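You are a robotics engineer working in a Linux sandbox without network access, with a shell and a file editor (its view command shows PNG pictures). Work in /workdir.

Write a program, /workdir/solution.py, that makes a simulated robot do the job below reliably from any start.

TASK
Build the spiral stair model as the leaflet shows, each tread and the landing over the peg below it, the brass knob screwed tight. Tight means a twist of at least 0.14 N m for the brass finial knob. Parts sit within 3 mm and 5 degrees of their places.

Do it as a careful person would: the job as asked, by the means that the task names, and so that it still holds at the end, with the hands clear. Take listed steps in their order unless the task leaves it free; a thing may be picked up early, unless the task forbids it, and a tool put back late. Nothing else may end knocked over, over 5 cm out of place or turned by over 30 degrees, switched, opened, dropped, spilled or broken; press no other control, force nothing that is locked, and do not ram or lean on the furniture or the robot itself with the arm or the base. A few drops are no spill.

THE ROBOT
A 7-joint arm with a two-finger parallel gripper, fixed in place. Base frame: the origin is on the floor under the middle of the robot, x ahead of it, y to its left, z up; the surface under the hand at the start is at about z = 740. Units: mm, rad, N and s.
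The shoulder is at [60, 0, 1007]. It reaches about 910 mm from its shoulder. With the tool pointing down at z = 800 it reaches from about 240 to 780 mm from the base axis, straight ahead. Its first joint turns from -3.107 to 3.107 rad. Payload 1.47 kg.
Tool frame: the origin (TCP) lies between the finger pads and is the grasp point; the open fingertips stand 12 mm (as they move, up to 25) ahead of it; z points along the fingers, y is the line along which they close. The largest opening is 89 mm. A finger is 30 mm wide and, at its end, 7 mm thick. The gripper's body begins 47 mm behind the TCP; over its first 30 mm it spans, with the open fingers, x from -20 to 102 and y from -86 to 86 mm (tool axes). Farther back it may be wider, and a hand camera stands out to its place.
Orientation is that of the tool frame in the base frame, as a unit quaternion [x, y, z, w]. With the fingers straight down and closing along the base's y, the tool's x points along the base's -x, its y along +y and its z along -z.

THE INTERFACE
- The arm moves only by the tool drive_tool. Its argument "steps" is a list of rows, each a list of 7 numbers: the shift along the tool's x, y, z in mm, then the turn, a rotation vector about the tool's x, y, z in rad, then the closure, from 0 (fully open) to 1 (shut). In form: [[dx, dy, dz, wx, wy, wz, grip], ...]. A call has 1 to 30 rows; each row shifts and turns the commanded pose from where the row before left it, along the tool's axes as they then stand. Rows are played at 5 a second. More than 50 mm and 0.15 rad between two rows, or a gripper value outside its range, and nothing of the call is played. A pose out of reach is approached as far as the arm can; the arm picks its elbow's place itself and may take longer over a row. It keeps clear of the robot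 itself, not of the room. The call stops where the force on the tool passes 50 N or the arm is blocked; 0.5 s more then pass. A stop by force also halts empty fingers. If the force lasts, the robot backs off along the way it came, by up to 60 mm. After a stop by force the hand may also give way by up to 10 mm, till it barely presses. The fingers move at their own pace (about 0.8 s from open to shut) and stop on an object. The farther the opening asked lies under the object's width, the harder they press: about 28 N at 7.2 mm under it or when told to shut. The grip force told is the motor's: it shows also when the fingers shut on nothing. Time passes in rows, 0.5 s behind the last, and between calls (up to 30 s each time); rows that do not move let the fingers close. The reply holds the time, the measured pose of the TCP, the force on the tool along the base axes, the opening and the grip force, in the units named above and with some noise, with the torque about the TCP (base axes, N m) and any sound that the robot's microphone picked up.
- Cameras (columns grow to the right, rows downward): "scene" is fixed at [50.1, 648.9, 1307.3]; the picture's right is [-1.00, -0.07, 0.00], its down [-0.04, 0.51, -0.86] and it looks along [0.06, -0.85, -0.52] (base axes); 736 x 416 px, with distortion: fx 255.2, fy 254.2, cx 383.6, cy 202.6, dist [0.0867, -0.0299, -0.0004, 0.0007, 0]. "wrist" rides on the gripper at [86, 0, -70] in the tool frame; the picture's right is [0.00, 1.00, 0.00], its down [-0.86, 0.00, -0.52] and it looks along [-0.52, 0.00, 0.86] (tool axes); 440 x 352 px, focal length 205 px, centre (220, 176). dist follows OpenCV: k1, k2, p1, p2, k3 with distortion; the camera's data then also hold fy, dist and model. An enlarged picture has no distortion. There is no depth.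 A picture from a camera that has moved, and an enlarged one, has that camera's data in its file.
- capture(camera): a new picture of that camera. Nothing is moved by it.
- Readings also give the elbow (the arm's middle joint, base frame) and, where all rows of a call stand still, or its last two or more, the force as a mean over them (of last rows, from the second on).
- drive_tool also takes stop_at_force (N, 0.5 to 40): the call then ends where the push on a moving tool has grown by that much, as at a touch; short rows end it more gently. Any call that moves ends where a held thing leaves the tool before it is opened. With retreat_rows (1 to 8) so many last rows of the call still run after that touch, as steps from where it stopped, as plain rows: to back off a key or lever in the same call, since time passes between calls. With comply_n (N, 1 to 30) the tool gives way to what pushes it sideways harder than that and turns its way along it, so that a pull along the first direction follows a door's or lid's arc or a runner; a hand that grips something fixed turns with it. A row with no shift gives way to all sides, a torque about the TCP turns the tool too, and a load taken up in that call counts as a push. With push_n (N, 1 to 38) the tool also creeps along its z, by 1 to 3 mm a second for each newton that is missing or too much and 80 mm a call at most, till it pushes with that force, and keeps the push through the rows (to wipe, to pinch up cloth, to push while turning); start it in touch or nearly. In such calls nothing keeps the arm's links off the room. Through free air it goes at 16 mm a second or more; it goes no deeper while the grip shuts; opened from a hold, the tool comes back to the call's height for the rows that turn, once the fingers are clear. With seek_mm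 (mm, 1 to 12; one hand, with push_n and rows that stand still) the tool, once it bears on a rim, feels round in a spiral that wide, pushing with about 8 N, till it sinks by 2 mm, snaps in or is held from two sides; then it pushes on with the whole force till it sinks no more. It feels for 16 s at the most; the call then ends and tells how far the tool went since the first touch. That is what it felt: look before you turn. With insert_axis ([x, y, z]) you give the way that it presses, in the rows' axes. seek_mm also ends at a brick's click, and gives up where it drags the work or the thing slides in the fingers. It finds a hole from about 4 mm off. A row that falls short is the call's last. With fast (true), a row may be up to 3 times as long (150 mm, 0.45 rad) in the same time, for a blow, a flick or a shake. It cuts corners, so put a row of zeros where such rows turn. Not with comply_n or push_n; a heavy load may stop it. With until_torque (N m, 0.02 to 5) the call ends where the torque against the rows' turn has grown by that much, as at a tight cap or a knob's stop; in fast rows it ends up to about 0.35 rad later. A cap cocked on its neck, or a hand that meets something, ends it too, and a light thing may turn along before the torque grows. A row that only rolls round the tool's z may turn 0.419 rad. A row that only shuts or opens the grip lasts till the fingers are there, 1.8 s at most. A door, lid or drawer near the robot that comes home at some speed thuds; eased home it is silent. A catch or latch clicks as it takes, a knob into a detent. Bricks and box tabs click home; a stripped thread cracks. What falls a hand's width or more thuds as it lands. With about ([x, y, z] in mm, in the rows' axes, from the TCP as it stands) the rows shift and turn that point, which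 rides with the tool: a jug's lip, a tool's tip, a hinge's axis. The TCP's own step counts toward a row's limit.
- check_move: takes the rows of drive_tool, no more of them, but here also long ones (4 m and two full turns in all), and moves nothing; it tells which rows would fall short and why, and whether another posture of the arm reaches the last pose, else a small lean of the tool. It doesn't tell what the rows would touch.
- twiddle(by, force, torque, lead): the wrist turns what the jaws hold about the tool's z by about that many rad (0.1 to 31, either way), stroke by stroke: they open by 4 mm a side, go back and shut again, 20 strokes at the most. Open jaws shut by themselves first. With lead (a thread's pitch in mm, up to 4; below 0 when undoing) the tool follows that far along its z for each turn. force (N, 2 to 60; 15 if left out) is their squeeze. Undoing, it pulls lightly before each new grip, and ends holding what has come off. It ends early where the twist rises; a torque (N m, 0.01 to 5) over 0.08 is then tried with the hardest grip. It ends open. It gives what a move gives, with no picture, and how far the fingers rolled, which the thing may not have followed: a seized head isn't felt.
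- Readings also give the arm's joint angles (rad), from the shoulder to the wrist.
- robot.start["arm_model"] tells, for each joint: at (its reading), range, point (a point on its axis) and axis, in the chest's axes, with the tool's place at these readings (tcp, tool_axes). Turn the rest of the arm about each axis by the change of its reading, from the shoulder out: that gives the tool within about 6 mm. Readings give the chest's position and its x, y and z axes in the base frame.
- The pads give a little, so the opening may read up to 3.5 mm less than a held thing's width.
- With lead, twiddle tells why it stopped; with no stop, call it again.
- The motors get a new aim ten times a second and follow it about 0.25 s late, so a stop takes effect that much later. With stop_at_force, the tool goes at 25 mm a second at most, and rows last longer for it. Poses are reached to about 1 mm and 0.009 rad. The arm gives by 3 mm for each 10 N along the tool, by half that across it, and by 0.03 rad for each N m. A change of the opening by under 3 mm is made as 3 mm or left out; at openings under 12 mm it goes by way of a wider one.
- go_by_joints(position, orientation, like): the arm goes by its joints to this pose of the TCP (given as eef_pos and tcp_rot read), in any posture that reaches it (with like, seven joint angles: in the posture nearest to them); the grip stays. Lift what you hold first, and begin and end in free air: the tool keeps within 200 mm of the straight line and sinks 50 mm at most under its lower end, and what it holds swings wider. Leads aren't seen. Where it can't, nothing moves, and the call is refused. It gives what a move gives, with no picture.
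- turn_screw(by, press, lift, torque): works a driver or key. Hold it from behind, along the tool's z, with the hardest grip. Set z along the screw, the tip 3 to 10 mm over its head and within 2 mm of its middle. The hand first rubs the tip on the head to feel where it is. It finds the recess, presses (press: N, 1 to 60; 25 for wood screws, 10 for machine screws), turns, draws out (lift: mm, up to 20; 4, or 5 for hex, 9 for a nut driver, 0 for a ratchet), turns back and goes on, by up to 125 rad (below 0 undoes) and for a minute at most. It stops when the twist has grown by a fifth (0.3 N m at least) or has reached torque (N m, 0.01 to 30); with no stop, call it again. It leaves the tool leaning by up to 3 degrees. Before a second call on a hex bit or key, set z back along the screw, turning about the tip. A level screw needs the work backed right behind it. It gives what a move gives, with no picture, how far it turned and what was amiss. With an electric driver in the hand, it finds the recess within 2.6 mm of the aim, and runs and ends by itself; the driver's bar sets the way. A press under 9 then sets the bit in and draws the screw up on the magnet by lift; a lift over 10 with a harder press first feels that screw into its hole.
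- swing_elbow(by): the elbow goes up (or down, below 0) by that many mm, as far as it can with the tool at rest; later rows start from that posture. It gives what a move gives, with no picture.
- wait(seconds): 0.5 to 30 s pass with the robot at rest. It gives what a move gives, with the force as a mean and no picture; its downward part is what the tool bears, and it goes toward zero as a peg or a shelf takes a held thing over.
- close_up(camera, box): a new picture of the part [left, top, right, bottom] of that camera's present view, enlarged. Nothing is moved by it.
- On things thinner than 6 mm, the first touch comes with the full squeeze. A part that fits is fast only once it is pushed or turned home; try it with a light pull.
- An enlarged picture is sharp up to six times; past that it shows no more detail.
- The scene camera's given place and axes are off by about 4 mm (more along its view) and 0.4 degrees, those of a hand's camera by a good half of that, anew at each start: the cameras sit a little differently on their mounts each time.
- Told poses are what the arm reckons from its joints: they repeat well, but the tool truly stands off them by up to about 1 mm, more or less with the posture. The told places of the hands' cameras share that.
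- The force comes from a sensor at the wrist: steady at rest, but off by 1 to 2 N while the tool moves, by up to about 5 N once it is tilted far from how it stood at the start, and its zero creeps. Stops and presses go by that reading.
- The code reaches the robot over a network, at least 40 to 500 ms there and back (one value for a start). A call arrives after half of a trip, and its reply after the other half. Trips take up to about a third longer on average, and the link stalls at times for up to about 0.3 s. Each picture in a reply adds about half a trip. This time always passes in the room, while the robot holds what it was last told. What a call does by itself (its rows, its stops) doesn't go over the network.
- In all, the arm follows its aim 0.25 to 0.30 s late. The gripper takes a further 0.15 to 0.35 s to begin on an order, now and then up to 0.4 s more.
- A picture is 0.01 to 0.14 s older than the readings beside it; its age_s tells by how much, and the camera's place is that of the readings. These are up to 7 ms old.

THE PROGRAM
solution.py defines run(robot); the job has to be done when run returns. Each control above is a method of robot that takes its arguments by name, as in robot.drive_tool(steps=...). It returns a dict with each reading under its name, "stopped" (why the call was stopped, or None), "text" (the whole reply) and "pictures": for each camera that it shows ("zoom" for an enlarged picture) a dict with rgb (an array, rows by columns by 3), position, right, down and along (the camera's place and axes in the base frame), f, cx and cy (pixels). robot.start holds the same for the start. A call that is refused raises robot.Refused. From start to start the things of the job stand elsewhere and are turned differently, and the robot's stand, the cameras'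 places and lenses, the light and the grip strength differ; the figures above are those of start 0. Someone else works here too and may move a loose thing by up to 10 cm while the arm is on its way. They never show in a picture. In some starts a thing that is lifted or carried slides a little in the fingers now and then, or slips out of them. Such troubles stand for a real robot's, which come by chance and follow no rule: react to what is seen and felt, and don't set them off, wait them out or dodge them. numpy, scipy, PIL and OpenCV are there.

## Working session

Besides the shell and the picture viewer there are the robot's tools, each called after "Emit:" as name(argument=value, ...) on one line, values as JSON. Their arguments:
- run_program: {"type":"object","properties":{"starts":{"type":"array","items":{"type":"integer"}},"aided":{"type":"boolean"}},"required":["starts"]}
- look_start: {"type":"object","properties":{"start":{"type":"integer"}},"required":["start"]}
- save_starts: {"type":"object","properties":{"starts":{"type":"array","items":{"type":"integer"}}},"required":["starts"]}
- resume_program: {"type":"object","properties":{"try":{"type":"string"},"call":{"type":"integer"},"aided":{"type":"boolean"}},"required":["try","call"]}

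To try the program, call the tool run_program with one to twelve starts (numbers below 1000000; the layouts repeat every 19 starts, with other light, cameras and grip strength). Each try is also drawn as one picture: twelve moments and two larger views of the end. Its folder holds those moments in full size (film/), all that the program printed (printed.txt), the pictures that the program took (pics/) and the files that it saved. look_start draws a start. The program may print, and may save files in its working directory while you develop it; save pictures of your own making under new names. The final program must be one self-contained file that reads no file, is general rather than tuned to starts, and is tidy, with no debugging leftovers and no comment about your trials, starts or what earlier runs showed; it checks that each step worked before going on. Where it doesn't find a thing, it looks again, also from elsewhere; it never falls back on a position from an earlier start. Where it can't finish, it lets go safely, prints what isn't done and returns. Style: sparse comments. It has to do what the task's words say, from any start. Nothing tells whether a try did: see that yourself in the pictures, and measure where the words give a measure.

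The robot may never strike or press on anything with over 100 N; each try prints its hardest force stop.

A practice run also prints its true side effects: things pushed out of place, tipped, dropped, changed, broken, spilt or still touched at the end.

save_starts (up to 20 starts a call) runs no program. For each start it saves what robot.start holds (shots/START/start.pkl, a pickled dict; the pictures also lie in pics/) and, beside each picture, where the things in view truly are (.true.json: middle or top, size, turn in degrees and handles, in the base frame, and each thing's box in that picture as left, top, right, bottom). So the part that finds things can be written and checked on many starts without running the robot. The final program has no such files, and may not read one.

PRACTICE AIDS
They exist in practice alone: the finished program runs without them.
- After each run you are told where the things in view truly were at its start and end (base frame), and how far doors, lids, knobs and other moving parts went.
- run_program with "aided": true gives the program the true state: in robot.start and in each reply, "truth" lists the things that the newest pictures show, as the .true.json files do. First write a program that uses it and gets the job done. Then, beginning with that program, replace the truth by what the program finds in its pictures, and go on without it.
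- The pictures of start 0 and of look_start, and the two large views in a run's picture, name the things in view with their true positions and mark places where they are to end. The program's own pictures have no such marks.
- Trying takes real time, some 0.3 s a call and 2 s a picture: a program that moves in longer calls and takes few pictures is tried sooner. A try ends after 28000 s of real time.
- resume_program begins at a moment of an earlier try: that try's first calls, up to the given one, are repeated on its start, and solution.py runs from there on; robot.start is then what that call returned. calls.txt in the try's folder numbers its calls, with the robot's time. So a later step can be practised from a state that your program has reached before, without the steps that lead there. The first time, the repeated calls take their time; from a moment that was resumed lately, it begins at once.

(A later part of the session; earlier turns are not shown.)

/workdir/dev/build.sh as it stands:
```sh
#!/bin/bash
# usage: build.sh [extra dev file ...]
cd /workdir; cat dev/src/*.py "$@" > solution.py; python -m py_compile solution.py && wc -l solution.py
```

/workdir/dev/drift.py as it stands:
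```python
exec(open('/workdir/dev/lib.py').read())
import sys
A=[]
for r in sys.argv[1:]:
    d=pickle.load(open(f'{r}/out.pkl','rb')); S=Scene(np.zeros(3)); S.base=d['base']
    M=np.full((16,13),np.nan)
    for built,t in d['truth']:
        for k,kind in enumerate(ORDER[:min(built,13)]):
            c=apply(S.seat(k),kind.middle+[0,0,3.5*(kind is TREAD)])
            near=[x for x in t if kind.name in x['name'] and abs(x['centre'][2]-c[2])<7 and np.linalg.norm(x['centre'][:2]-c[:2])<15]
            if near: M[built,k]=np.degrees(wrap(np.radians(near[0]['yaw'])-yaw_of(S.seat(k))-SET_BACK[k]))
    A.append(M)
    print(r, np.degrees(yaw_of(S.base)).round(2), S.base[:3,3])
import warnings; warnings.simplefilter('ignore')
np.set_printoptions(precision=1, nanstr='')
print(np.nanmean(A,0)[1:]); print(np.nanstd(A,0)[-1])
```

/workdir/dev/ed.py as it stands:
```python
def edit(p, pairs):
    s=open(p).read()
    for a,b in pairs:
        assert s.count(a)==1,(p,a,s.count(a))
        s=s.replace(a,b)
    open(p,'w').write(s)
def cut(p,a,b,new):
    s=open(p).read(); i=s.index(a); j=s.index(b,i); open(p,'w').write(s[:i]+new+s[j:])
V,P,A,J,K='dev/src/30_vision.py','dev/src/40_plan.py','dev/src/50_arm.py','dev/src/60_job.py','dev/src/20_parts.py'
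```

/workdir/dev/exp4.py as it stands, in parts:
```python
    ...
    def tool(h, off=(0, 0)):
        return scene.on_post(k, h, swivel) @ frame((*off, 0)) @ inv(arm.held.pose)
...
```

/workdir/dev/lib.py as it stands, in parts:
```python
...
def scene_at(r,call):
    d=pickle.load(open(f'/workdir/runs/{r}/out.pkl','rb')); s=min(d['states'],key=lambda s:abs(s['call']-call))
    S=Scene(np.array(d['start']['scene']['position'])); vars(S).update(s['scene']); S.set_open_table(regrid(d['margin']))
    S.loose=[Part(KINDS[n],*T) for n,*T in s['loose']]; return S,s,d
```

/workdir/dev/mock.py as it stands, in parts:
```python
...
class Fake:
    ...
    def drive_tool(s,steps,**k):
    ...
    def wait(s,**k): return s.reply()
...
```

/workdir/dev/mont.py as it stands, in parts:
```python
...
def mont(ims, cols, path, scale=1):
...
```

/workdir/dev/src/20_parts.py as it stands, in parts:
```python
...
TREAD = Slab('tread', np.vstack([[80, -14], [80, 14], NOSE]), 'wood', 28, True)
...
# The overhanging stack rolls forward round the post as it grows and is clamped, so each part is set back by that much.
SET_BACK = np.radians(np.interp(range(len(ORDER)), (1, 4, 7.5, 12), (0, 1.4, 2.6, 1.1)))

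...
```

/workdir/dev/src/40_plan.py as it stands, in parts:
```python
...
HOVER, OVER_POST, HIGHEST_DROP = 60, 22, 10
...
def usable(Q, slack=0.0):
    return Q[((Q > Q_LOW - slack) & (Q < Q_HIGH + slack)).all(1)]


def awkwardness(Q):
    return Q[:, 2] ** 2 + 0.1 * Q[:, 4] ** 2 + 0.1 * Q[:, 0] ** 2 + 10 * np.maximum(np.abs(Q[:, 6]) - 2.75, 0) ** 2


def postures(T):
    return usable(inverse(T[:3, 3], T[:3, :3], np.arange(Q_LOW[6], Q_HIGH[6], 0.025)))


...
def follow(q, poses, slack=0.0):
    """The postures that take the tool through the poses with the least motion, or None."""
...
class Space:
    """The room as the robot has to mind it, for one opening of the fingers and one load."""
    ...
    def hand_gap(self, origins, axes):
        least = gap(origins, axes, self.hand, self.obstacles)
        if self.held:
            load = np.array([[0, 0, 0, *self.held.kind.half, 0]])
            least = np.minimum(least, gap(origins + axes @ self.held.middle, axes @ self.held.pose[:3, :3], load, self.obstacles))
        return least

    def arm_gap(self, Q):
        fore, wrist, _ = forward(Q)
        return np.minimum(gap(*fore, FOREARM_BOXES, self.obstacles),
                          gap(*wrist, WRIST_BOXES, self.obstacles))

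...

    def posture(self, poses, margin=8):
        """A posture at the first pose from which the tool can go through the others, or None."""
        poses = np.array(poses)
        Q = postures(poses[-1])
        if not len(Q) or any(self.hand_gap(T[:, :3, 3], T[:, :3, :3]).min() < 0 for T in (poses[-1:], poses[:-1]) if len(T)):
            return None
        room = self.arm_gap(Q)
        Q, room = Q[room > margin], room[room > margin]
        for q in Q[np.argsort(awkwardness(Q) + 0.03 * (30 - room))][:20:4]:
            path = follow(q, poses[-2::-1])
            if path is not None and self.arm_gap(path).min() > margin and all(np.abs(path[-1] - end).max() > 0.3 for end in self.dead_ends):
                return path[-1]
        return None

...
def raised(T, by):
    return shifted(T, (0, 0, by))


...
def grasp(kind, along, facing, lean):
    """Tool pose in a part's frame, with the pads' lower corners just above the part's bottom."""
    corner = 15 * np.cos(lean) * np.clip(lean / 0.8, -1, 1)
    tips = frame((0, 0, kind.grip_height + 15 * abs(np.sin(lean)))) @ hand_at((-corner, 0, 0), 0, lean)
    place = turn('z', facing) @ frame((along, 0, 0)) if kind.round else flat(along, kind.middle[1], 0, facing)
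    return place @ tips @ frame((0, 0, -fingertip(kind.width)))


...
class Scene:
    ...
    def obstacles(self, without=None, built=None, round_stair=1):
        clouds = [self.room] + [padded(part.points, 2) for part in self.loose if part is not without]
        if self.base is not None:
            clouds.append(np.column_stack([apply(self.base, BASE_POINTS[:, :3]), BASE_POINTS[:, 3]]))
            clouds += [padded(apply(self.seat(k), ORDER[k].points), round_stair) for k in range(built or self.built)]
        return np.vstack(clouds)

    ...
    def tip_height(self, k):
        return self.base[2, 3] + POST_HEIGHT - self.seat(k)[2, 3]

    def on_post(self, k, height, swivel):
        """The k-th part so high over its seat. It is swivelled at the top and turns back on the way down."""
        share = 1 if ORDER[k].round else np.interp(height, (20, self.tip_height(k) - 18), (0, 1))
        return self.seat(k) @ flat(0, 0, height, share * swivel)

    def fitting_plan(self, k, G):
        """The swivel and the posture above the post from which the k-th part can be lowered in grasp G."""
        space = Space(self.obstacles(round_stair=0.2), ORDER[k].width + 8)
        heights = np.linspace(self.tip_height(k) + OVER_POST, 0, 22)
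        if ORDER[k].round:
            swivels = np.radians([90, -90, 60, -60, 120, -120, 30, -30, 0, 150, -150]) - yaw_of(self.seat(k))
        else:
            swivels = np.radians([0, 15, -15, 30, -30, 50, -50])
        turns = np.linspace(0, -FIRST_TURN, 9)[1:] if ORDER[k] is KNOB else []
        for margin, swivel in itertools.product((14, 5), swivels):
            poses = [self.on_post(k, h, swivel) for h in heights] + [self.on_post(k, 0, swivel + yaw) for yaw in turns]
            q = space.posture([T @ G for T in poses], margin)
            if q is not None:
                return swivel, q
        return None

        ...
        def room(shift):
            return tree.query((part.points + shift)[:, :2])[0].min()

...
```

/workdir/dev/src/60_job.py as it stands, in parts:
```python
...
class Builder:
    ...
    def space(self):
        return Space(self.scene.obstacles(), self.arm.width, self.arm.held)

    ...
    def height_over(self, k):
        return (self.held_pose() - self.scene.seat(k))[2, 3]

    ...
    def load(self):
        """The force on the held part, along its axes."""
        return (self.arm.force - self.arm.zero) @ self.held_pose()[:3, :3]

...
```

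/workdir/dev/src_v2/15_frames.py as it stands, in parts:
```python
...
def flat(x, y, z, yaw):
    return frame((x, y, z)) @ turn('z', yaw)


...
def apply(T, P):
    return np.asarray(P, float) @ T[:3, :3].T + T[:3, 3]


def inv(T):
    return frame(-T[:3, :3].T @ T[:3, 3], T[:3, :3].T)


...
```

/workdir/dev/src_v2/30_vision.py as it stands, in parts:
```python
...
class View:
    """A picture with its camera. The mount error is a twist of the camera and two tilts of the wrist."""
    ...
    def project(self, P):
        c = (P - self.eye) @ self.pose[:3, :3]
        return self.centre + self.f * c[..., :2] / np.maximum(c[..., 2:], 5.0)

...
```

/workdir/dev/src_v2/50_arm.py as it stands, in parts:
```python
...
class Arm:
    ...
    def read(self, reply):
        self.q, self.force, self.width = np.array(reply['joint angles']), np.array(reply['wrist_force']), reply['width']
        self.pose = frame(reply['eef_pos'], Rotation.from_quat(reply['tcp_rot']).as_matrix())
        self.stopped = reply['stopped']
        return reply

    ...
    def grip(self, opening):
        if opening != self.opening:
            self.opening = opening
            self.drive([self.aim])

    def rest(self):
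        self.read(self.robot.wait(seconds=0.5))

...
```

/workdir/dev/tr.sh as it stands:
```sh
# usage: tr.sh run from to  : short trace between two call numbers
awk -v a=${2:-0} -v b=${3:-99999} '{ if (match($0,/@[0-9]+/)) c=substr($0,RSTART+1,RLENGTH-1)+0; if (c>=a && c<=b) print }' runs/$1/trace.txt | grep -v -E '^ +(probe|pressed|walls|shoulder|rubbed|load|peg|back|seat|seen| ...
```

```bash
cd /workdir && grep -h SOUND runs/040*/trace.txt | cut -c1-150 | sort | uniq -c | head; python dev/drift.py runs/040* | tail -17; python dev/drift.py runs/029* runs/030_start3[0347] | tail -17; grep -h -E "twiddle|pull" runs/040*/trace.txt | cut -c1-150
```

```text
      1   # SOUND @244 thud
      1   # SOUND @415 thud
      1   # SOUND @556 thud
runs/040_start49 35.81 [604.36  49.62 754.34]
[[ 0.                                                             ]
 [-0.5 -0.8                                                       ]
 [-0.5 -0.1 -0.1                                                  ]
 [-0.5 -0.1 -0.1 -0.5                                             ]
 [-0.6 -0.3 -0.8 -1.  -1.1                                        ]
 [-0.8 -0.3 -0.6 -0.8 -0.8 -1.1                                   ]
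 [-0.8 -0.3 -0.8 -0.8 -0.8 -1.1 -2.                               ]
 [-0.8 -0.5 -0.8 -0.8 -0.8 -1.1 -1.5 -2.1                         ]
 [-0.8 -0.3 -1.  -0.8 -0.8 -1.  -1.3 -1.8 -2.5                    ]
 [-0.8 -0.3 -0.6 -0.6 -0.8 -0.8 -0.8 -1.1 -1.5 -2.5               ]
 [-0.8 -0.3 -0.5 -0.6 -0.3 -0.5 -0.6 -0.5 -0.5 -1.  -2.           ]
 [-0.8 -0.3 -0.5 -0.6 -0.1 -0.5 -0.6 -0.5 -0.3  0.  -0.6 -1.6     ]
 [-0.8 -0.3 -0.5 -0.3  0.   0.  -0.1 -0.3  0.2  0.  -0.3 -0.1 -1. ]
 [-0.8 -0.3 -0.3 -0.3  0.   0.  -0.1 -0.1  0.2  0.   0.4  0.2 -1. ]
 [-1.  -0.3 -0.3  0.4  1.4  1.7  1.9  1.9  2.2  2.5  2.7  2.7  1.9]]
[0.6 0.5 0.9 0.4 0.7 1.  0.7 0.6 0.3 0.5 0.5 0.5 0.3]
runs/030_start37 35.93 [604.82  50.17 753.88]
[[-0.5                                                            ]
 [-0.5 -0.4                                                       ]
 [-0.6 -0.4 -0.9                                                  ]
 [-0.7 -0.6 -1.3 -1.3                                             ]
 [-0.9 -0.9 -1.3 -1.4 -1.8                                        ]
 [-0.9 -0.9 -1.3 -1.3 -1.5 -2.                                    ]
 [-0.9 -0.9 -1.4 -1.3 -1.7 -2.1 -2.8                              ]
 [-0.9 -1.  -1.5 -1.2 -1.6 -1.6 -2.  -3.                          ]
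 [-0.9 -1.2 -1.3 -1.2 -1.5 -1.4 -1.6 -2.3 -3.2                    ]
 [-0.9 -1.  -1.3 -1.2 -1.3 -1.4 -1.3 -1.2 -1.5 -2.8               ]
 [-0.9 -0.9 -1.2 -1.2 -1.3 -1.2 -1.2 -1.1 -0.7 -1.2 -2.5          ]
 [-0.9 -0.9 -1.2 -1.1 -1.1 -1.1 -1.  -0.9 -0.6 -0.7 -1.  -2.1     ]
 [-0.9 -0.9 -1.1 -1.1 -1.1 -0.9 -0.7 -0.5 -0.4 -0.2 -0.5 -0.7 -1.4]
 [-1.  -1.  -1.1 -0.9 -1.1 -0.9 -0.7 -0.5 -0.2  0.  -0.2 -0.3 -1.3]
 [-1.  -1.  -0.9 -0.5 -0.3  0.   0.2  0.6  0.7  0.8  0.7  0.6 -0.3]]
[0.3 0.6 0.6 0.6 0.6 0.6 0.5 0.6 0.6 0.3 0.6 0.7 0.4]
    pull -1.93 [-1.66 -2.27 -3.5 ]
    # twiddle @638:  F=[-0.2, 0.1, -0.4] w=40.8 z=1009.1 17.977
    # twiddle @639:  F=[0.2, 0.0, -0.4] w=40.4 z=1005.7 15.533
    # twiddle @640: the twist at the wrist rose to the torque asked for F=[0.4, 0.0, -0.4] w=39.6 z=1005.6 1.466
    pull -1.49 [ 2.11  4.27 -4.12]
    # twiddle @704:  F=[0.3, -1.0, 1.3] w=40.5 z=1009.6 17.628
    # twiddle @705:  F=[0.2, -0.7, 1.3] w=40.5 z=1007.7 15.708
    # twiddle @706: the twist at the wrist rose to the torque asked for F=[0.1, -0.8, 1.2] w=40.0 z=1007.8 2.094
    pull -2.29 [ 4.43  3.4  -1.92]
    # twiddle @720:  F=[-1.3, -0.8, -0.6] w=41.1 z=1007.7 17.628
    # twiddle @721:  F=[-1.2, -0.9, -0.2] w=41.1 z=1004.1 15.708
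    # twiddle @722: the twist at the wrist rose to the torque asked for F=[-1.4, -0.8, -0.7] w=41.1 z=1003.8 2.112
    pull -2.24 [-2.12  2.58 -0.68]
    # twiddle @623:  F=[0.3, -0.5, -0.1] w=40.4 z=1008.7 17.453
    # twiddle @624:  F=[0.3, -0.4, 0.1] w=39.2 z=1005.9 15.708
    # twiddle @625: the twist at the wrist rose to the torque asked for F=[0.1, -0.4, 0.1] w=40.0 z=1005.5 1.885
    pull -1.45 [-0.28 -0.12 -7.7 ]
    # twiddle @752:  F=[0.8, 0.0, -0.7] w=39.9 z=1011.3 17.104
    # twiddle @753:  F=[-0.1, -0.1, -0.7] w=39.2 z=1008.4 15.882
    # twiddle @754: the twist at the wrist rose to the torque asked for F=[0.2, 0.1, -0.7] w=39.2 z=1008.7 2.007
    pull -2.45 [-0.58  0.11 -5.  ]
    # twiddle @675:  F=[-0.3, 0.1, 0.5] w=40.8 z=1010.0 17.802
    # twiddle @676:  F=[-0.2, 0.1, 0.6] w=40.5 z=1007.1 15.708
    # twiddle @677: the twist at the wrist rose to the torque asked for F=[-0.2, 0.2, 0.4] w=40.0 z=1006.9 1.466
```

```bash
cd /workdir && bash dev/tr.sh 040_start46 300 420; echo; bash dev/tr.sh 040_start48 190 230; ls runs/040_start49; tail -25 runs/040_start49/calls.txt | head -8
```

```text
> pick tread[495. 148.]/-110 (T[68.9  0.  29.2],44,) @320
> fit_on 6 @327
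  hold change [-8.18  0.3   0.3 ] rot [-0.14  0.13 -0.19] w=28.1
Setback: the tread cannot go onto the post as it is held.
> park  @329
< park tread[386. 140.]/-110
> examine tread [386. 140. 748.] @336
  found n4 (array([385.9, 139.9, 751.2]), 0) true [([386.0, 140.0, 751.0], 0)]
> pick tread[674. 195.]/-73 (T[68.9  0.  29.2],44,) @346
> fit_on 6 @352
  hold change [-6.07 -0.12  0.42] rot [0.08 0.06 0.21] w=28.1
Setback: the tread cannot go onto the post as it is held.
> park  @354
< park tread[674. 140.]/-73
> examine tread [674. 140. 748.] @361
  found n4 (array([674.2, 140.1, 751.3]), 0) true [([674.0, 140.0, 751.0], 0)]
> pick tread[386. 140.]/-110 (T[68.9  0.  29.2],44,) @371
> fit_on 6 @377
  hold change [-8.11  0.38  0.88] rot [-0.02  0.33 -0.23] w=28.1
Setback: the tread cannot go onto the post as it is held.
> park  @379
< park tread[434.  44.]/-110
> examine tread [434.  44. 748.] @386
  found n4 (array([433.5,  44.2, 751.1]), 0) true [([434.0, 44.0, 751.0], 0)]
> pick tread[674. 140.]/-73 (T[68.9  0.  29.2],44,) @396
> fit_on 6 @402

> pick tread[434. 189.]/80 (T[68.9  0.  29.2],44,) @196
Setback: the fingers did not close on the tread.
> examine tread [435. 189. 748.] @204
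  found n4 None true []
> pick tread[520. 237.]/70 (T[68.9  0.  29.2],44,) @215
> fit_on 3 @221
calls.txt
film
film.png
out.pkl
pics
printed.txt
solution.py
trace.txt
690 1374.3 s wait
691 1375.3 s drive_tool
692 1376.7 s wait
693 1377.8 s drive_tool
694 1379.2 s wait
695 1380.2 s drive_tool
696 1381.6 s wait
697 1382.7 s drive_tool
```

```bash
cd /workdir && grep -E "hold change" runs/040_start46/trace.txt; cat > /tmp/d2.py <<'E'
exec(open('/workdir/dev/lib.py').read())
from mont import mont
d=pickle.load(open('/workdir/runs/040_start46/out.pkl','rb'))
L=[l for l in d['log'] if l['k']==6]
ims=[]
for l in L[:4]:
    v=View(l['pic'],d['mount'],d['tint']); im=l['pic']['rgb'].copy()
    for T,c in ((l['before'],(255,0,0)),(l['after'],(0,255,0))):
        for u in v.project(apply(v.tool@T,np.vstack([TREAD.rim,TREAD.marks[15]])[:,:3])): cv2.circle(im,tuple(np.round(u).astype(int)),1,c,-1)
    ims.append(im); print(inv(l['after'])[:3,3])
mont(ims,2,'/workdir/pics/m.png')
S,s,d=scene_at('040_start46',320)
for l in L[:4]:
    G=inv(l['after']); print(S.fitting_plan(6,G) is not None)
    sp=Space(S.obstacles(round_stair=0.2),36)
    for sw in np.radians([0,15,-15]):
        Ts=np.array([S.on_post(6,h,sw)@G for h in np.linspace(S.tip_height(6)+OVER_POST,0,8)])
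        print(sp.hand_gap(Ts[:,:3,3],Ts[:,:3,:3]),[len(postures(T)) for T in Ts])
E
python /tmp/d2.py
```

```text
  hold change [0.46 0.11 1.83] rot [0.04 0.24 0.01] w=28.1
  hold change [-8.18  0.3   0.3 ] rot [-0.14  0.13 -0.19] w=28.1
  hold change [-6.07 -0.12  0.42] rot [0.08 0.06 0.21] w=28.1
  hold change [-8.11  0.38  0.88] rot [-0.02  0.33 -0.23] w=28.1
  hold change [-7.87  0.26  0.47] rot [ 0.27  0.15 -0.08] w=28.1
  hold change [-8.79 -0.09  0.69] rot [0.29 0.12 0.16] w=28.1
  hold change [-7.76 -0.42  0.61] rot [0.15 0.15 0.47] w=28.1
  hold change [1.51 0.19 1.44] rot [ 0.06  0.22 -0.  ] w=18.5
[77.   -0.12 29.18]
[75.12 -0.13 28.27]
[77.26 -0.08 28.67]
[68.76 -0.12 28.68]
False
[30.   30.   30.   30.   30.   30.   23.25  3.71] [36, 37, 37, 38, 39, 41, 3, 29]
[30.   30.   30.   30.   30.   30.   23.25  3.71] [35, 36, 37, 38, 39, 40, 3, 29]
[30.   30.   30.   30.   30.   30.   23.25  3.71] [36, 36, 37, 38, 39, 40, 3, 29]
False
[30.   30.   30.   30.   30.   29.37 21.51  2.6 ] [36, 36, 38, 38, 40, 40, 5, 32]
[30.   30.   30.   30.   30.   29.37 21.51  2.6 ] [36, 36, 37, 38, 39, 41, 5, 32]
[30.   30.   30.   30.   30.   29.37 21.51  2.6 ] [36, 36, 37, 38, 39, 41, 3, 32]
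False
[30.   30.   30.   30.   30.   30.   23.45  3.28] [36, 37, 37, 38, 39, 41, 3, 29]
[30.   30.   30.   30.   30.   30.   23.45  3.28] [35, 37, 37, 38, 39, 40, 2, 29]
[30.   30.   30.   30.   30.   30.   23.45  3.28] [36, 36, 38, 38, 40, 40, 2, 29]
True
[30.   30.   30.   30.   30.   25.07 15.26  2.11] [36, 36, 37, 38, 39, 16, 15, 35]
[30.   30.   30.   30.   30.   25.07 15.26  2.11] [36, 36, 37, 37, 39, 17, 16, 35]
[30.   30.   30.   30.   30.   25.07 15.26  2.11] [36, 36, 36, 38, 39, 13, 16, 35]
```

View /workdir/pics/m.png

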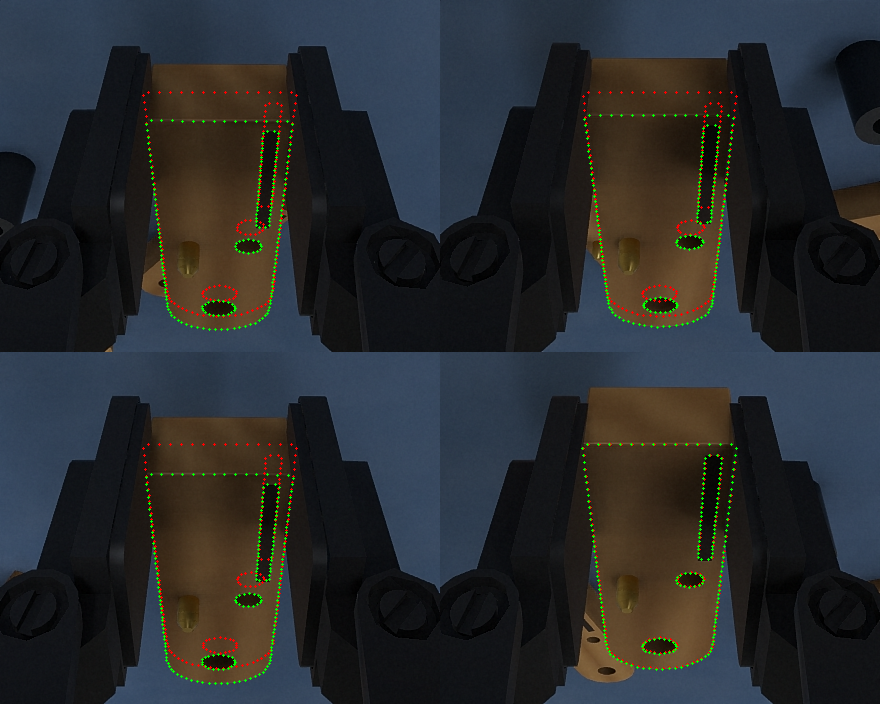

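```bash
cd /workdir && cat > /tmp/d2.py <<'E'
exec(open('/workdir/dev/lib.py').read())
S,s,d=scene_at('040_start46',320)
L=[l for l in d['log'] if l['k']==6]
for l in (L[0],L[3]):
    G=inv(l['after']); sp=Space(S.obstacles(round_stair=0.2),36)
    Ts=np.array([S.on_post(6,h,0)@G for h in np.linspace(S.tip_height(6)+OVER_POST,0,22)])
    Q=postures(Ts[-1]); room=sp.arm_gap(Q); o=np.argsort(awkwardness(Q)+0.03*(30-room))
    for q,r in list(zip(Q[o],room[o]))[::2]:
        p=follow(q,Ts[-2::-1],9); print(q,round(r),None if p is None else (p[-1],len(usable(p))))
    print()
E
python /tmp/d2.py
```

```text
[ 0.85  0.08 -0.96  2.32  0.12  0.65  2.98] 30 (array([ 0.85, -0.22, -0.87,  2.02, -0.19,  1.14,  3.22]), 1)
[ 1.06  0.12 -1.17  2.31  0.19  0.65  2.93] 30 (array([ 1.03, -0.29, -1.02,  2.01, -0.27,  1.16,  3.29]), 2)
[ 1.16  0.16 -1.27  2.31  0.25  0.66  2.88] 30 (array([ 1.11, -0.33, -1.08,  2.01, -0.33,  1.17,  3.33]), 3)
[ 1.22  0.2  -1.34  2.31  0.32  0.67  2.83] 30 (array([ 1.81,  0.34, -2.06,  2.01,  0.35,  1.18,  2.8 ]), 3)
[ 1.26  0.24 -1.38  2.3   0.39  0.69  2.78] 30 (array([ 1.76,  0.37, -2.03,  2.01,  0.38,  1.19,  2.78]), 3)
[ 1.29  0.29 -1.41  2.3   0.46  0.71  2.73] 30 (array([ 1.72,  0.39, -2.01,  2.  ,  0.42,  1.2 ,  2.75]), 2)
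[ 1.31  0.34 -1.44  2.29  0.53  0.73  2.68] 30 (array([ 1.69,  0.42, -1.99,  2.  ,  0.45,  1.21,  2.73]), 2)
[ 1.32  0.4  -1.46  2.29  0.6   0.76  2.63] 30 (array([ 1.65,  0.46, -1.97,  2.  ,  0.49,  1.23,  2.7 ]), 1)
[-1.51  0.34  1.44  2.29 -0.51  0.72 -2.84] 30 (array([-1.9 ,  0.42,  1.99,  2.  , -0.44,  1.21, -2.87]), 2)
[-1.51  0.32  1.43  2.3  -0.48  0.71 -2.87] 30 (array([-1.91,  0.41,  2.  ,  2.  , -0.42,  1.2 , -2.89]), 2)
[ 1.33  0.46 -1.48  2.28  0.68  0.79  2.58] 30 (array([ 1.61,  0.5 , -1.96,  1.99,  0.53,  1.25,  2.67]), 1)
[-1.53  0.42  1.47  2.28 -0.62  0.77 -2.77] 30 (array([-1.84,  0.48,  1.96,  2.  , -0.49,  1.23, -2.83]), 1)
[-1.48  0.27  1.4   2.3  -0.41  0.69 -2.92] 30 (array([-1.95,  0.38,  2.02,  2.01, -0.39,  1.19, -2.91]), 2)
[-1.47  0.24  1.38  2.31 -0.37  0.68 -2.94] 30 (array([-1.97,  0.37,  2.03,  2.01, -0.37,  1.18, -2.92]), 3)
[-1.45  0.22  1.36  2.31 -0.34  0.68 -2.97] 30 (array([-1.99,  0.35,  2.04,  2.01, -0.35,  1.18, -2.94]), 1)

[ 0.65  0.1  -0.75  2.29  0.12  0.65  2.98] 30 (array([ 0.67, -0.15, -0.72,  2.  , -0.11,  1.12,  3.16]), 1)
[ 0.89  0.13 -0.99  2.29  0.19  0.65  2.93] 30 (array([ 0.91, -0.2 , -0.94,  1.99, -0.18,  1.13,  3.22]), 3)
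[ 1.02  0.17 -1.14  2.28  0.26  0.66  2.88] 30 (array([ 1.06, -0.25, -1.06,  1.99, -0.24,  1.14,  3.26]), 4)
[ 1.11  0.21 -1.23  2.28  0.33  0.68  2.83] 30 (array([ 1.15, -0.3 , -1.12,  1.99, -0.3 ,  1.16,  3.31]), 5)
[ 1.17  0.25 -1.29  2.28  0.4   0.69  2.78] 30 (array([ 1.75,  0.32, -2.  ,  1.99,  0.34,  1.17,  2.82]), 5)
[ 1.21  0.3  -1.34  2.27  0.47  0.71  2.73] 30 (array([ 1.7 ,  0.35, -1.96,  1.98,  0.39,  1.18,  2.78]), 4)
[ 1.24  0.35 -1.38  2.26  0.54  0.73  2.68] 30 (array([ 1.65,  0.39, -1.94,  1.98,  0.43,  1.2 ,  2.75]), 4)
[ 1.26  0.4  -1.41  2.26  0.61  0.76  2.63] 30 (array([ 1.61,  0.43, -1.92,  1.98,  0.47,  1.22,  2.72]), 3)
[-1.41  0.3   1.34  2.27 -0.44  0.7  -2.89] 30 (array([-1.91,  0.35,  1.97,  1.98, -0.36,  1.18, -2.93]), 4)
[-1.4   0.27  1.31  2.28 -0.4   0.69 -2.92] 30 (array([-1.93,  0.33,  1.98,  1.99, -0.34,  1.17, -2.94]), 4)
[-1.37  0.25  1.29  2.28 -0.37  0.68 -2.94] 30 (array([-1.96,  0.31,  2.  ,  1.99, -0.32,  1.16, -2.96]), 3)
[-1.47  0.4   1.41  2.26 -0.58  0.75 -2.79] 30 (array([-1.82,  0.43,  1.93,  1.98, -0.45,  1.21, -2.86]), 3)
[-1.48  0.43  1.42  2.26 -0.62  0.76 -2.77] 30 (array([-1.81,  0.45,  1.92,  1.98, -0.47,  1.22, -2.85]), 3)
[-1.48  0.46  1.43  2.25 -0.65  0.78 -2.74] 30 (array([-1.79,  0.47,  1.91,  1.97, -0.5 ,  1.23, -2.83]), 2)
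[-1.49  0.49  1.45  2.25 -0.69  0.8  -2.72] 30 (array([-1.77,  0.5 ,  1.91,  1.97, -0.52,  1.24, -2.81]), 2)
[-1.5   0.52  1.46  2.25 -0.73  0.82 -2.69] 30 (array([-1.75,  0.52,  1.9 ,  1.97, -0.55,  1.25, -2.79]), 2)
[-1.5   0.55  1.47  2.24 -0.77  0.84 -2.67] 30 (array([-1.73,  0.55,  1.9 ,  1.97, -0.57,  1.27, -2.77]), 1)
[-1.5   0.59  1.49  2.24 -0.8   0.86 -2.64] 30 (array([-1.71,  0.57,  1.9 ,  1.96, -0.6 ,  1.28, -2.76]), 1)
```

```bash
cd /workdir && grep -n "Q_LOW =\|Q_HIGH =" dev/src_v1/*.py; cat dev/t_post.py; cat > /tmp/d3.py <<'E'
exec(open('/workdir/dev/lib.py').read())
import sys
if len(sys.argv)>1:
    _f=follow
    def follow(q,poses,slack=0.0): return _f(q,poses,slack+np.array([0,0,0.6,0,0,0,0]))
S,s,d=scene_at('040_start46',320); S.loose=[]
for y in (-100,-50,0,50,100,150,200):
    S.base=flat(605,y,754,np.radians(36)); out=[]
    for k in (5,6,7):
        S.built=k; row=''
        for along,dz,lean in ((68,0,8),(77,0,8),(62,0,8),(68,-3,8),(68,4,8),(68,0,3),(68,0,14),(77,0,14),(77,0,3)):
            p=S.fitting_plan(k,raised(grasp(TREAD,along,0,np.radians(lean)),dz)); row+=' --- ' if p is None else f'{np.degrees(p[0]):3.0f}/{p[1][2]:.1f} '
        print(y,k,row)
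E
python /tmp/d3.py; echo; python /tmp/d3.py 1 | grep " 6 "
```

```text
dev/src_v1/40_plan.py:5:Q_LOW = np.array([-2.3, -1.3, -1.7, 0.6, -2.3, 0.1, -2.99])
dev/src_v1/40_plan.py:6:Q_HIGH = np.array([2.3, 1.9, 1.7, 2.95, 2.3, 2.9, 2.99])
import sys;sys.path.insert(0,'/workdir/dev')
from lib import *
from multiprocessing import Pool
R=sorted(glob.glob('/workdir/runs/02[79]_*/out.pkl')+glob.glob('/workdir/runs/030_*/out.pkl'))
def one(f):
    S,s,d=scene_at(f.split('/')[-2],45); S.built=0; Q=[];F=[]; miss=0
    for p in S.loose:
        pl=S.pick_plan(p,fitting_grasps(p.kind)) or S.pick_plan(p,moving_grasps(p.kind))
        if pl: Q.append(pl[2])
        else: miss+=1
    S.loose=[]; none=[]
    for k in range(15):
        S.built=k; pl=[S.fitting_plan(k,G) for G in fitting_grasps(ORDER[k])[:1 if k>12 else 4]]
        if not pl[0]: none.append((k,sum(map(bool,pl))))
        F+=[x[1] for x in pl if x][:1]
    Q,F=np.array(Q),np.array(F)
    return f"{f.split('/')[-2]} miss {miss} {none} pick q2 {Q[:,1].min():.2f} {Q[:,1].max():.2f} q3 {abs(Q[:,2]).max():.2f} fit q2 {F[:,1].min():.2f} {F[:,1].max():.2f} q3 {abs(F[:,2]).max():.2f} q5 {abs(F[:,4]).max():.2f}"
with Pool(2) as P: print('\n'.join(P.map(one,R)))
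-100 5   0/0.0   0/-0.1   0/0.0  ---   0/0.0   0/0.1   0/-0.1   0/0.0   0/0.1 
-100 6   0/-0.3   0/-0.3   0/-0.2  ---   0/-0.3   0/-0.2   0/-0.1   0/-0.1   0/-0.2 
-100 7   0/-0.1   0/0.0   0/0.0  ---   0/-0.1   0/-0.1   0/-0.1   0/0.1   0/-0.0 
-50 5   0/0.0   0/-0.1   0/0.1  ---   0/0.0   0/-0.1   0/-0.1   0/0.0   0/0.0 
-50 6  30/-1.2  ---  15/-1.1  ---  30/-1.3  15/-1.0  ---   0/1.0  15/-1.1 
-50 7   0/0.0   0/-0.1   0/-0.0  ---   0/0.0   0/0.1   0/-0.2   0/0.3   0/-0.1 
0 5   0/0.0   0/-0.1   0/0.1  ---   0/0.0   0/0.0   0/0.0   0/0.1   0/-0.0 
0 6  ---  --- -30/1.3  ---  --- -15/1.2  ---   0/-1.0  30/-1.3 
0 7   0/0.1   0/-0.1   0/0.0  ---   0/0.1   0/0.0   0/0.4   0/0.3   0/0.1 
50 5   0/0.1   0/-0.0   0/-0.0  ---   0/0.1   0/-0.0   0/-0.0   0/0.0   0/0.1 
50 6 -15/0.3 -15/0.3 -15/0.3  --- -15/0.3 -15/0.4   0/-0.8   0/-0.2 -15/0.2 
50 7   0/0.2   0/-0.2   0/0.1  ---   0/0.2   0/-0.1   0/-0.9   0/0.1   0/-0.0 
100 5   0/0.0   0/0.1   0/0.0  ---   0/0.0   0/-0.0   0/0.0   0/0.1   0/0.0 
100 6   0/0.2   0/0.2   0/0.2  ---   0/-0.0   0/0.2   0/0.1   0/-0.0   0/0.0 
100 7   0/-0.2   0/-0.1   0/-0.2  ---   0/-0.2   0/-0.2   0/-0.3   0/0.1   0/-0.2 
150 5   0/-0.0   0/0.0   0/0.0  ---   0/0.0   0/-0.0   0/0.0   0/0.1   0/0.0 
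150 6   0/0.0   0/-0.0   0/0.1  ---   0/0.1   0/0.0   0/-0.0   0/0.1   0/0.0 
150 7  15/-0.3  15/-0.1  15/-0.3  ---  15/-0.1   0/-1.1  15/-0.1   0/0.0  15/-0.2 
200 5   0/0.0   0/0.1   0/0.1  ---   0/0.0   0/0.0   0/0.1   0/0.1   0/0.1 
200 6   0/0.0   0/0.1   0/0.0  ---   0/0.0   0/0.0   0/0.0   0/0.1   0/0.0 
200 7  15/-1.0  15/-1.1  15/-1.0  ---  15/-1.1   0/-1.2  15/-1.1  30/-1.4  15/-1.0 

-100 6   0/-0.3   0/-0.3   0/-0.2  ---   0/-0.3   0/-0.2   0/-0.1   0/-0.1   0/-0.2 
-50 6   0/-2.0   0/-2.0   0/-2.0  ---   0/-2.0  15/-1.0   0/-2.1   0/1.0   0/-1.9 
0 6   0/2.0   0/2.1   0/1.9  ---   0/2.0   0/1.8   0/2.1   0/-1.0   0/1.9 
50 6   0/2.0   0/2.0   0/1.9  ---   0/2.0   0/1.8   0/-0.8   0/-0.2   0/1.9 
100 6   0/0.2   0/0.2   0/0.2  ---   0/-0.0   0/0.2   0/0.1   0/-0.0   0/0.0 
150 6   0/0.0   0/-0.0   0/0.1  ---   0/0.1   0/0.0   0/-0.0   0/0.1   0/0.0 
200 6   0/0.0   0/0.1   0/0.0  ---   0/0.0   0/0.0   0/0.0   0/0.1   0/0.0 
```

```bash
cd /workdir && python - <<'E'
import sys; sys.path.insert(0,'dev')
from ed import *
edit(K,[("(0, 1.4, 2.6, 1.1)","(0, 1.9, 3.4, 1.7)")])
edit(P,[('''    def posture(self, poses, margin=8):
''','''    def posture(self, poses, margin=8, elbow_slack=0.0):
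'''),("path = follow(q, poses[-2::-1])","path = follow(q, poses[-2::-1], elbow_slack * np.eye(7)[2])"),
("for margin, swivel in itertools.product((14, 5), swivels):","for (margin, elbow_slack), swivel in itertools.product(((14, 0.2), (5, 0.2), (5, 0.7)), swivels):"),
("q = space.posture([T @ G for T in poses], margin)","q = space.posture([T @ G for T in poses], margin, elbow_slack)")])
E
python /tmp/d3.py | grep " 6 "; grep -n "twiddle" runs/040_start47/calls.txt
```

```text
-100 6   0/-0.2   0/-0.2   0/-0.2  ---   0/-0.2   0/-0.3   0/-0.1   0/0.1  15/-0.3 
-50 6  30/-1.3   0/-2.0  15/-1.1  ---  30/-1.3  15/-1.1   0/-2.1   0/1.0  15/-1.2 
0 6 -30/1.3   0/2.1 -15/1.2  --- -50/1.6 -15/1.2   0/2.1   0/-0.9 -15/1.2 
50 6   0/0.1   0/0.0   0/0.1  ---   0/0.1   0/0.2 -15/0.4   0/-0.8   0/0.3 
100 6   0/0.1   0/0.0   0/0.1  ---   0/0.1   0/0.1   0/0.2   0/0.1   0/0.1 
150 6   0/0.1   0/0.1   0/-0.0  ---   0/-0.0   0/0.1   0/0.0   0/-0.1   0/0.1 
200 6   0/0.1   0/0.0   0/0.1  ---   0/0.1   0/-0.0   0/0.1   0/-0.0   0/0.1 
623:623 1034.5 s twiddle
624:624 1096.2 s twiddle
625:625 1130.0 s twiddle
```

```bash
cd /workdir && cat > solution.py <<'E'
import numpy as np
from scipy.spatial.transform import Rotation
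def run(robot):
    def state():
        r=robot.capture(camera='wrist'); t=r['truth']; t=t['things'] if isinstance(t,dict) else t
        r2=robot.capture(camera='scene')['truth']; r2=r2['things'] if isinstance(r2,dict) else r2
        t=t+r2
        k=[x for x in t if 'knob' in x['name']]; s=[x for x in t if 'sleeve' in x['name']]; l=[x for x in t if 'landing' in x['name']]
        return [(x[0]['yaw'],x[0]['centre'][2]) if x else None for x in (k,s,l)], k
    print(state())
    z=robot.wait(seconds=0.5)['ft_torque'][2]
    r=robot.drive_tool(steps=[[0,0,0,0,0,0,1]])
    def sweep(d,n):
        for i in range(n):
            robot.drive_tool(steps=[[0,0,0,0,0,d,1]]); r=robot.wait(seconds=0.5)
            print(round(Rotation.from_quat(r['tcp_rot']).as_euler('zyx',degrees=True)[0],1),round(r['ft_torque'][2]-z,3),r['width'],r['grip_force'],r['wrist_force'],state()[0])
    sweep(0.03,12); print('back'); sweep(-0.03,12)
E
```

```text
(no output)
```

Emit:
resume_program(try="040_start47", call=625, aided=true)

```text
start 47: the program ran to its end; ended at 1175 s after 100 calls; force stops 0; side effects: stair finial is still touched; picture: runs/041_start47/film.png
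truly, at the start (base frame, mm): stair tread middle [454.0, 35.0, 751.0], turned -148.0 degrees; stair tread middle [444.0, 183.0, 751.0], turned 111.0 degrees; stair tread middle [382.0, 336.0, 751.0], turned 61.0 degrees; stair tread middle [374.0, -49.0, 751.0], turned 86.0 degrees; stair tread middle [562.0, 240.0, 751.0], turned 84.0 degrees; stair tread middle [670.0, -93.0, 751.0], turned -178.0 degrees; stair tread middle [536.0, 354.0, 751.0], turned 48.0 degrees; stair tread middle [823.0, -96.0, 751.0], turned 142.0 degrees; stair tread middle [737.0, 283.0, 751.0], turned 154.0 degrees; stair tread middle [780.0, 58.0, 751.0], turned 90.0 degrees; stair tread middle [676.0, 181.0, 751.0], turned 104.0 degrees; stair tread middle [487.0, -157.0, 751.0], turned -84.0 degrees; stair landing middle [686.0, 25.0, 747.0], turned -141.0 degrees; newel sleeve middle [745.0, 139.0, 754.0], turned 90.0 degrees; brass finial knob middle [684.0, 401.0, 750.0], turned 60.0 degrees
truly, at the end (base frame, mm): stair tread middle [608.0, 133.0, 795.0], turned 85.0 degrees; stair tread middle [594.0, 131.0, 810.0], turned 110.0 degrees; stair tread middle [624.0, 72.0, 929.0], turned -55.0 degrees; stair tread middle [585.0, 74.0, 884.0], turned -128.0 degrees; stair tread middle [622.0, 128.0, 780.0], turned 60.0 degrees; stair tread middle [574.0, 111.0, 839.0], turned 160.0 degrees; stair tread middle [576.0, 84.0, 869.0], turned -152.0 degrees; stair tread middle [611.0, 67.0, 914.0], turned -80.0 degrees; stair tread middle [572.0, 97.0, 854.0], turned -176.0 degrees; stair tread middle [582.0, 124.0, 824.0], turned 135.0 degrees; stair tread middle [632.0, 119.0, 765.0], turned 34.0 degrees; stair tread middle [597.0, 68.0, 899.0], turned -105.0 degrees; stair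 landing middle [640.0, 93.0, 941.0], turned -33.0 degrees; newel sleeve middle [605.0, 100.0, 963.0], turned 129.0 degrees; brass finial knob middle [605.0, 100.0, 988.0], turned 160.0 degrees
([(157.0, 988.0), (127.0, 963.0), (-36.0, 941.0)], [{'name': 'brass finial knob', 'centre': [605.0, 100.0, 988.0], 'size': [27.0, 27.0, 21.0], 'yaw': 157.0, 'tilt': 0, 'foot_top_z': [978.0, 999.0]}, {'name': 'brass finial knob', 'centre': [605.0, 100.0, 988.0], 'size': [27.0, 27.0, 21.0], 'yaw': 157.0, 'tilt': 0, 'foot_top_z': [978.0, 999.0]}])
44.6 0.15 26.0 28.1 [0.3, -0.5, -0.1] [(157.0, 988.0), (127.0, 963.0), (-36.0, 941.0)]
46.5 0.21 26.0 28.2 [0.3, -0.7, 0.1] [(156.0, 988.0), (127.0, 963.0), (-36.0, 941.0)]
48.2 0.18 26.0 28.5 [0.3, -0.6, 0.1] [(154.0, 988.0), (127.0, 963.0), (-36.0, 941.0)]
49.7 0.25 26.0 28.1 [0.2, -0.8, 0.0] [(153.0, 988.0), (127.0, 963.0), (-36.0, 941.0)]
51.3 0.23 26.0 28.0 [0.1, -0.5, -0.1] [(151.0, 988.0), (127.0, 963.0), (-36.0, 941.0)]
53.1 0.3 26.0 27.9 [0.0, -0.6, 0.1] [(150.0, 988.0), (127.0, 963.0), (-36.0, 941.0)]
54.9 0.22 26.4 27.9 [-0.1, -0.3, -0.1] [(150.0, 988.0), (127.0, 963.0), (-36.0, 941.0)]
56.4 0.31 26.0 27.8 [0.1, -0.5, -0.3] [(150.0, 988.0), (127.0, 963.0), (-35.0, 941.0)]
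58.2 0.31 26.4 27.9 [0.2, -0.8, -0.1] [(150.0, 988.0), (127.0, 963.0), (-35.0, 941.0)]
59.6 0.3 26.4 27.8 [0.0, -0.5, -0.2] [(150.0, 988.0), (127.0, 963.0), (-35.0, 941.0)]
61.4 0.33 26.4 28.2 [0.0, -0.4, -0.2] [(150.0, 988.0), (127.0, 963.0), (-35.0, 941.0)]
63.5 0.32 26.8 28.1 [-0.4, -0.4, 0.0] [(150.0, 988.0), (127.0, 963.0), (-35.0, 941.0)]
back
62.7 -0.08 26.8 27.7 [-0.1, -0.6, 0.1] [(150.0, 988.0), (127.0, 963.0), (-35.0, 941.0)]
60.8 -0.08 26.4 28.4 [-0.5, -0.1, -0.1] [(150.0, 988.0), (128.0, 963.0), (-35.0, 941.0)]
58.8 -0.11 26.4 27.9 [0.8, -1.4, -0.2] [(150.0, 988.0), (128.0, 963.0), (-35.0, 941.0)]
57.4 -0.11 26.4 28.3 [0.2, -0.8, 0.0] [(150.0, 988.0), (128.0, 963.0), (-35.0, 941.0)]
55.7 -0.16 26.4 28.1 [0.1, -0.8, -0.4] [(150.0, 988.0), (128.0, 963.0), (-34.0, 941.0)]
54.0 -0.22 26.4 28.2 [0.1, -0.6, 0.0] [(151.0, 988.0), (128.0, 963.0), (-34.0, 941.0)]
52.4 -0.19 26.4 28.1 [0.0, -0.1, -0.1] [(152.0, 988.0), (128.0, 963.0), (-34.0, 941.0)]
50.5 -0.24 26.4 28.0 [0.3, -0.3, -0.3] [(154.0, 988.0), (128.0, 963.0), (-34.0, 941.0)]
48.9 -0.21 26.4 27.6 [0.0, -0.5, -0.1] [(155.0, 988.0), (128.0, 963.0), (-34.0, 941.0)]
47.0 -0.19 26.4 27.8 [0.3, -0.4, 0.0] [(157.0, 988.0), (129.0, 963.0), (-34.0, 941.0)]
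45.5 -0.22 26.4 27.9 [0.3, -0.4, -0.2] [(159.0, 988.0), (129.0, 963.0), (-33.0, 941.0)]
43.8 -0.21 26.4 28.0 [0.4, -0.3, -0.2] [(160.0, 988.0), (129.0, 963.0), (-33.0, 941.0)]
```

```bash
cd /workdir && cat > solution.py <<'E'
import numpy as np
def run(robot):
    def state():
        t=[]
        for c in ('wrist','scene'):
            r=robot.capture(camera=c)['truth']; t+=r['things'] if isinstance(r,dict) else r
        d={round(x['centre'][2]/5)*5:x for x in t}
        return ' '.join(f"{(x['yaw']-36-24*round((x['centre'][2]-765)/14.9)+180)%360-180:.0f}" if x['centre'][2]<950 else str(x['yaw']) for z,x in sorted(d.items()))
    print(state())
    robot.drive_tool(steps=[[0,0,-30,0,0,0,0.5]]*2)
    for i in range(8):
        print(robot.wait(seconds=15)['time_s'],state())
E
```

```text
(no output)
```

Emit:
resume_program(try="040_start47", call=625, aided=true)

```text
start 47: the program ran to its end; ended at 1246 s after 27 calls; force stops 0; side effects: none; picture: runs/042_start47/film.png
truly, at the start (base frame, mm): stair tread middle [454.0, 35.0, 751.0], turned -148.0 degrees; stair tread middle [444.0, 183.0, 751.0], turned 111.0 degrees; stair tread middle [382.0, 336.0, 751.0], turned 61.0 degrees; stair tread middle [374.0, -49.0, 751.0], turned 86.0 degrees; stair tread middle [562.0, 240.0, 751.0], turned 84.0 degrees; stair tread middle [670.0, -93.0, 751.0], turned -178.0 degrees; stair tread middle [536.0, 354.0, 751.0], turned 48.0 degrees; stair tread middle [823.0, -96.0, 751.0], turned 142.0 degrees; stair tread middle [737.0, 283.0, 751.0], turned 154.0 degrees; stair tread middle [780.0, 58.0, 751.0], turned 90.0 degrees; stair tread middle [676.0, 181.0, 751.0], turned 104.0 degrees; stair tread middle [487.0, -157.0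, 751.0], turned -84.0 degrees; stair landing middle [686.0, 25.0, 747.0], turned -141.0 degrees; newel sleeve middle [745.0, 139.0, 754.0], turned 90.0 degrees; brass finial knob middle [684.0, 401.0, 750.0], turned 60.0 degrees
truly, at the end (base frame, mm): stair tread middle [608.0, 133.0, 795.0], turned 84.0 degrees; stair tread middle [594.0, 131.0, 809.0], turned 109.0 degrees; stair tread middle [622.0, 72.0, 929.0], turned -58.0 degrees; stair tread middle [583.0, 75.0, 884.0], turned -130.0 degrees; stair tread middle [622.0, 128.0, 780.0], turned 60.0 degrees; stair tread middle [575.0, 112.0, 839.0], turned 158.0 degrees; stair tread middle [575.0, 85.0, 869.0], turned -154.0 degrees; stair tread middle [609.0, 67.0, 914.0], turned -83.0 degrees; stair tread middle [572.0, 99.0, 854.0], turned -178.0 degrees; stair tread middle [583.0, 124.0, 824.0], turned 133.0 degrees; stair tread middle [632.0, 119.0, 765.0], turned 34.0 degrees; stair tread middle [595.0, 68.0, 899.0], turned -108.0 degrees; stair landing middle [640.0, 91.0, 941.0], turned -36.0 degrees; newel sleeve middle [605.0, 100.0, 963.0], turned 127.0 degrees; brass finial knob middle [605.0, 100.0, 988.0], turned 157.0 degrees
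-2 0 0 1 1 2 2 2 2 0 1 2 0 127.0 157.0
1134.2 -2 0 0 1 1 2 2 2 2 0 1 2 0 127.0 157.0
1150.2 -2 0 0 1 1 2 2 2 2 0 1 2 0 127.0 157.0
1166.1 -2 0 0 1 1 2 2 2 2 0 1 2 0 127.0 157.0
1182.0 -2 0 0 1 1 2 2 2 2 0 1 2 0 127.0 157.0
1198.0 -2 0 0 1 1 2 2 2 2 0 1 2 0 127.0 157.0
1213.9 -2 0 0 1 1 2 2 2 2 0 1 2 0 127.0 157.0
1229.8 -2 0 0 1 1 2 2 2 2 0 1 2 0 127.0 157.0
1245.7 -2 0 0 1 1 2 2 2 2 0 1 2 0 127.0 157.0
```

```bash
cd /workdir && cat > dev/inj2.py <<'E'


# dev only: lets go of parts over or on the post
_in2 = dict(ks=None, left=0)
_th = Builder.fit_on
def _fit_on(self, k):
    if _in2['ks'] is None:
        _in2['rng'] = rng = np.random.default_rng(int(abs(self.scene.base[1, 3]) * 1000))
        _in2['ks'] = set(rng.choice(12, 3, replace=False)) | {rng.integers(12, 15)}
    _in2['left'] = 0
    if k in _in2['ks'] and not globals().get('NO_DROPS'):
        _in2['left'] = _in2['rng'].choice([1, 2, 2, 3, 4, 8, 13] if k < 14 else [1, 2, 3]); _in2['ks'].discard(k)
    try:
        return _th(self, k)
    finally:
        _in2['left'] = 0
Builder.fit_on = _fit_on
_sl = Builder.slide
def _slide(self, *a):
    _in2['left'] -= 1
    if _in2['left'] == 0 and self.arm.held:
        arm = self.arm; h = self.height_over(self.scene.built) - self.scene.tip_height(self.scene.built)
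        arm.grip(arm.held.width + 12); arm.rest(); arm.grip(0)
        print('DROP', arm.held.kind.name, 'over tip', round(h, 1), 'w', arm.width)
        _notes.append(f'DROP{h:.0f}')
    return _sl(self, *a)
Builder.slide = _slide
E
bash dev/build.sh dev/log.py dev/inj2.py
```

```text
2081 solution.py
```

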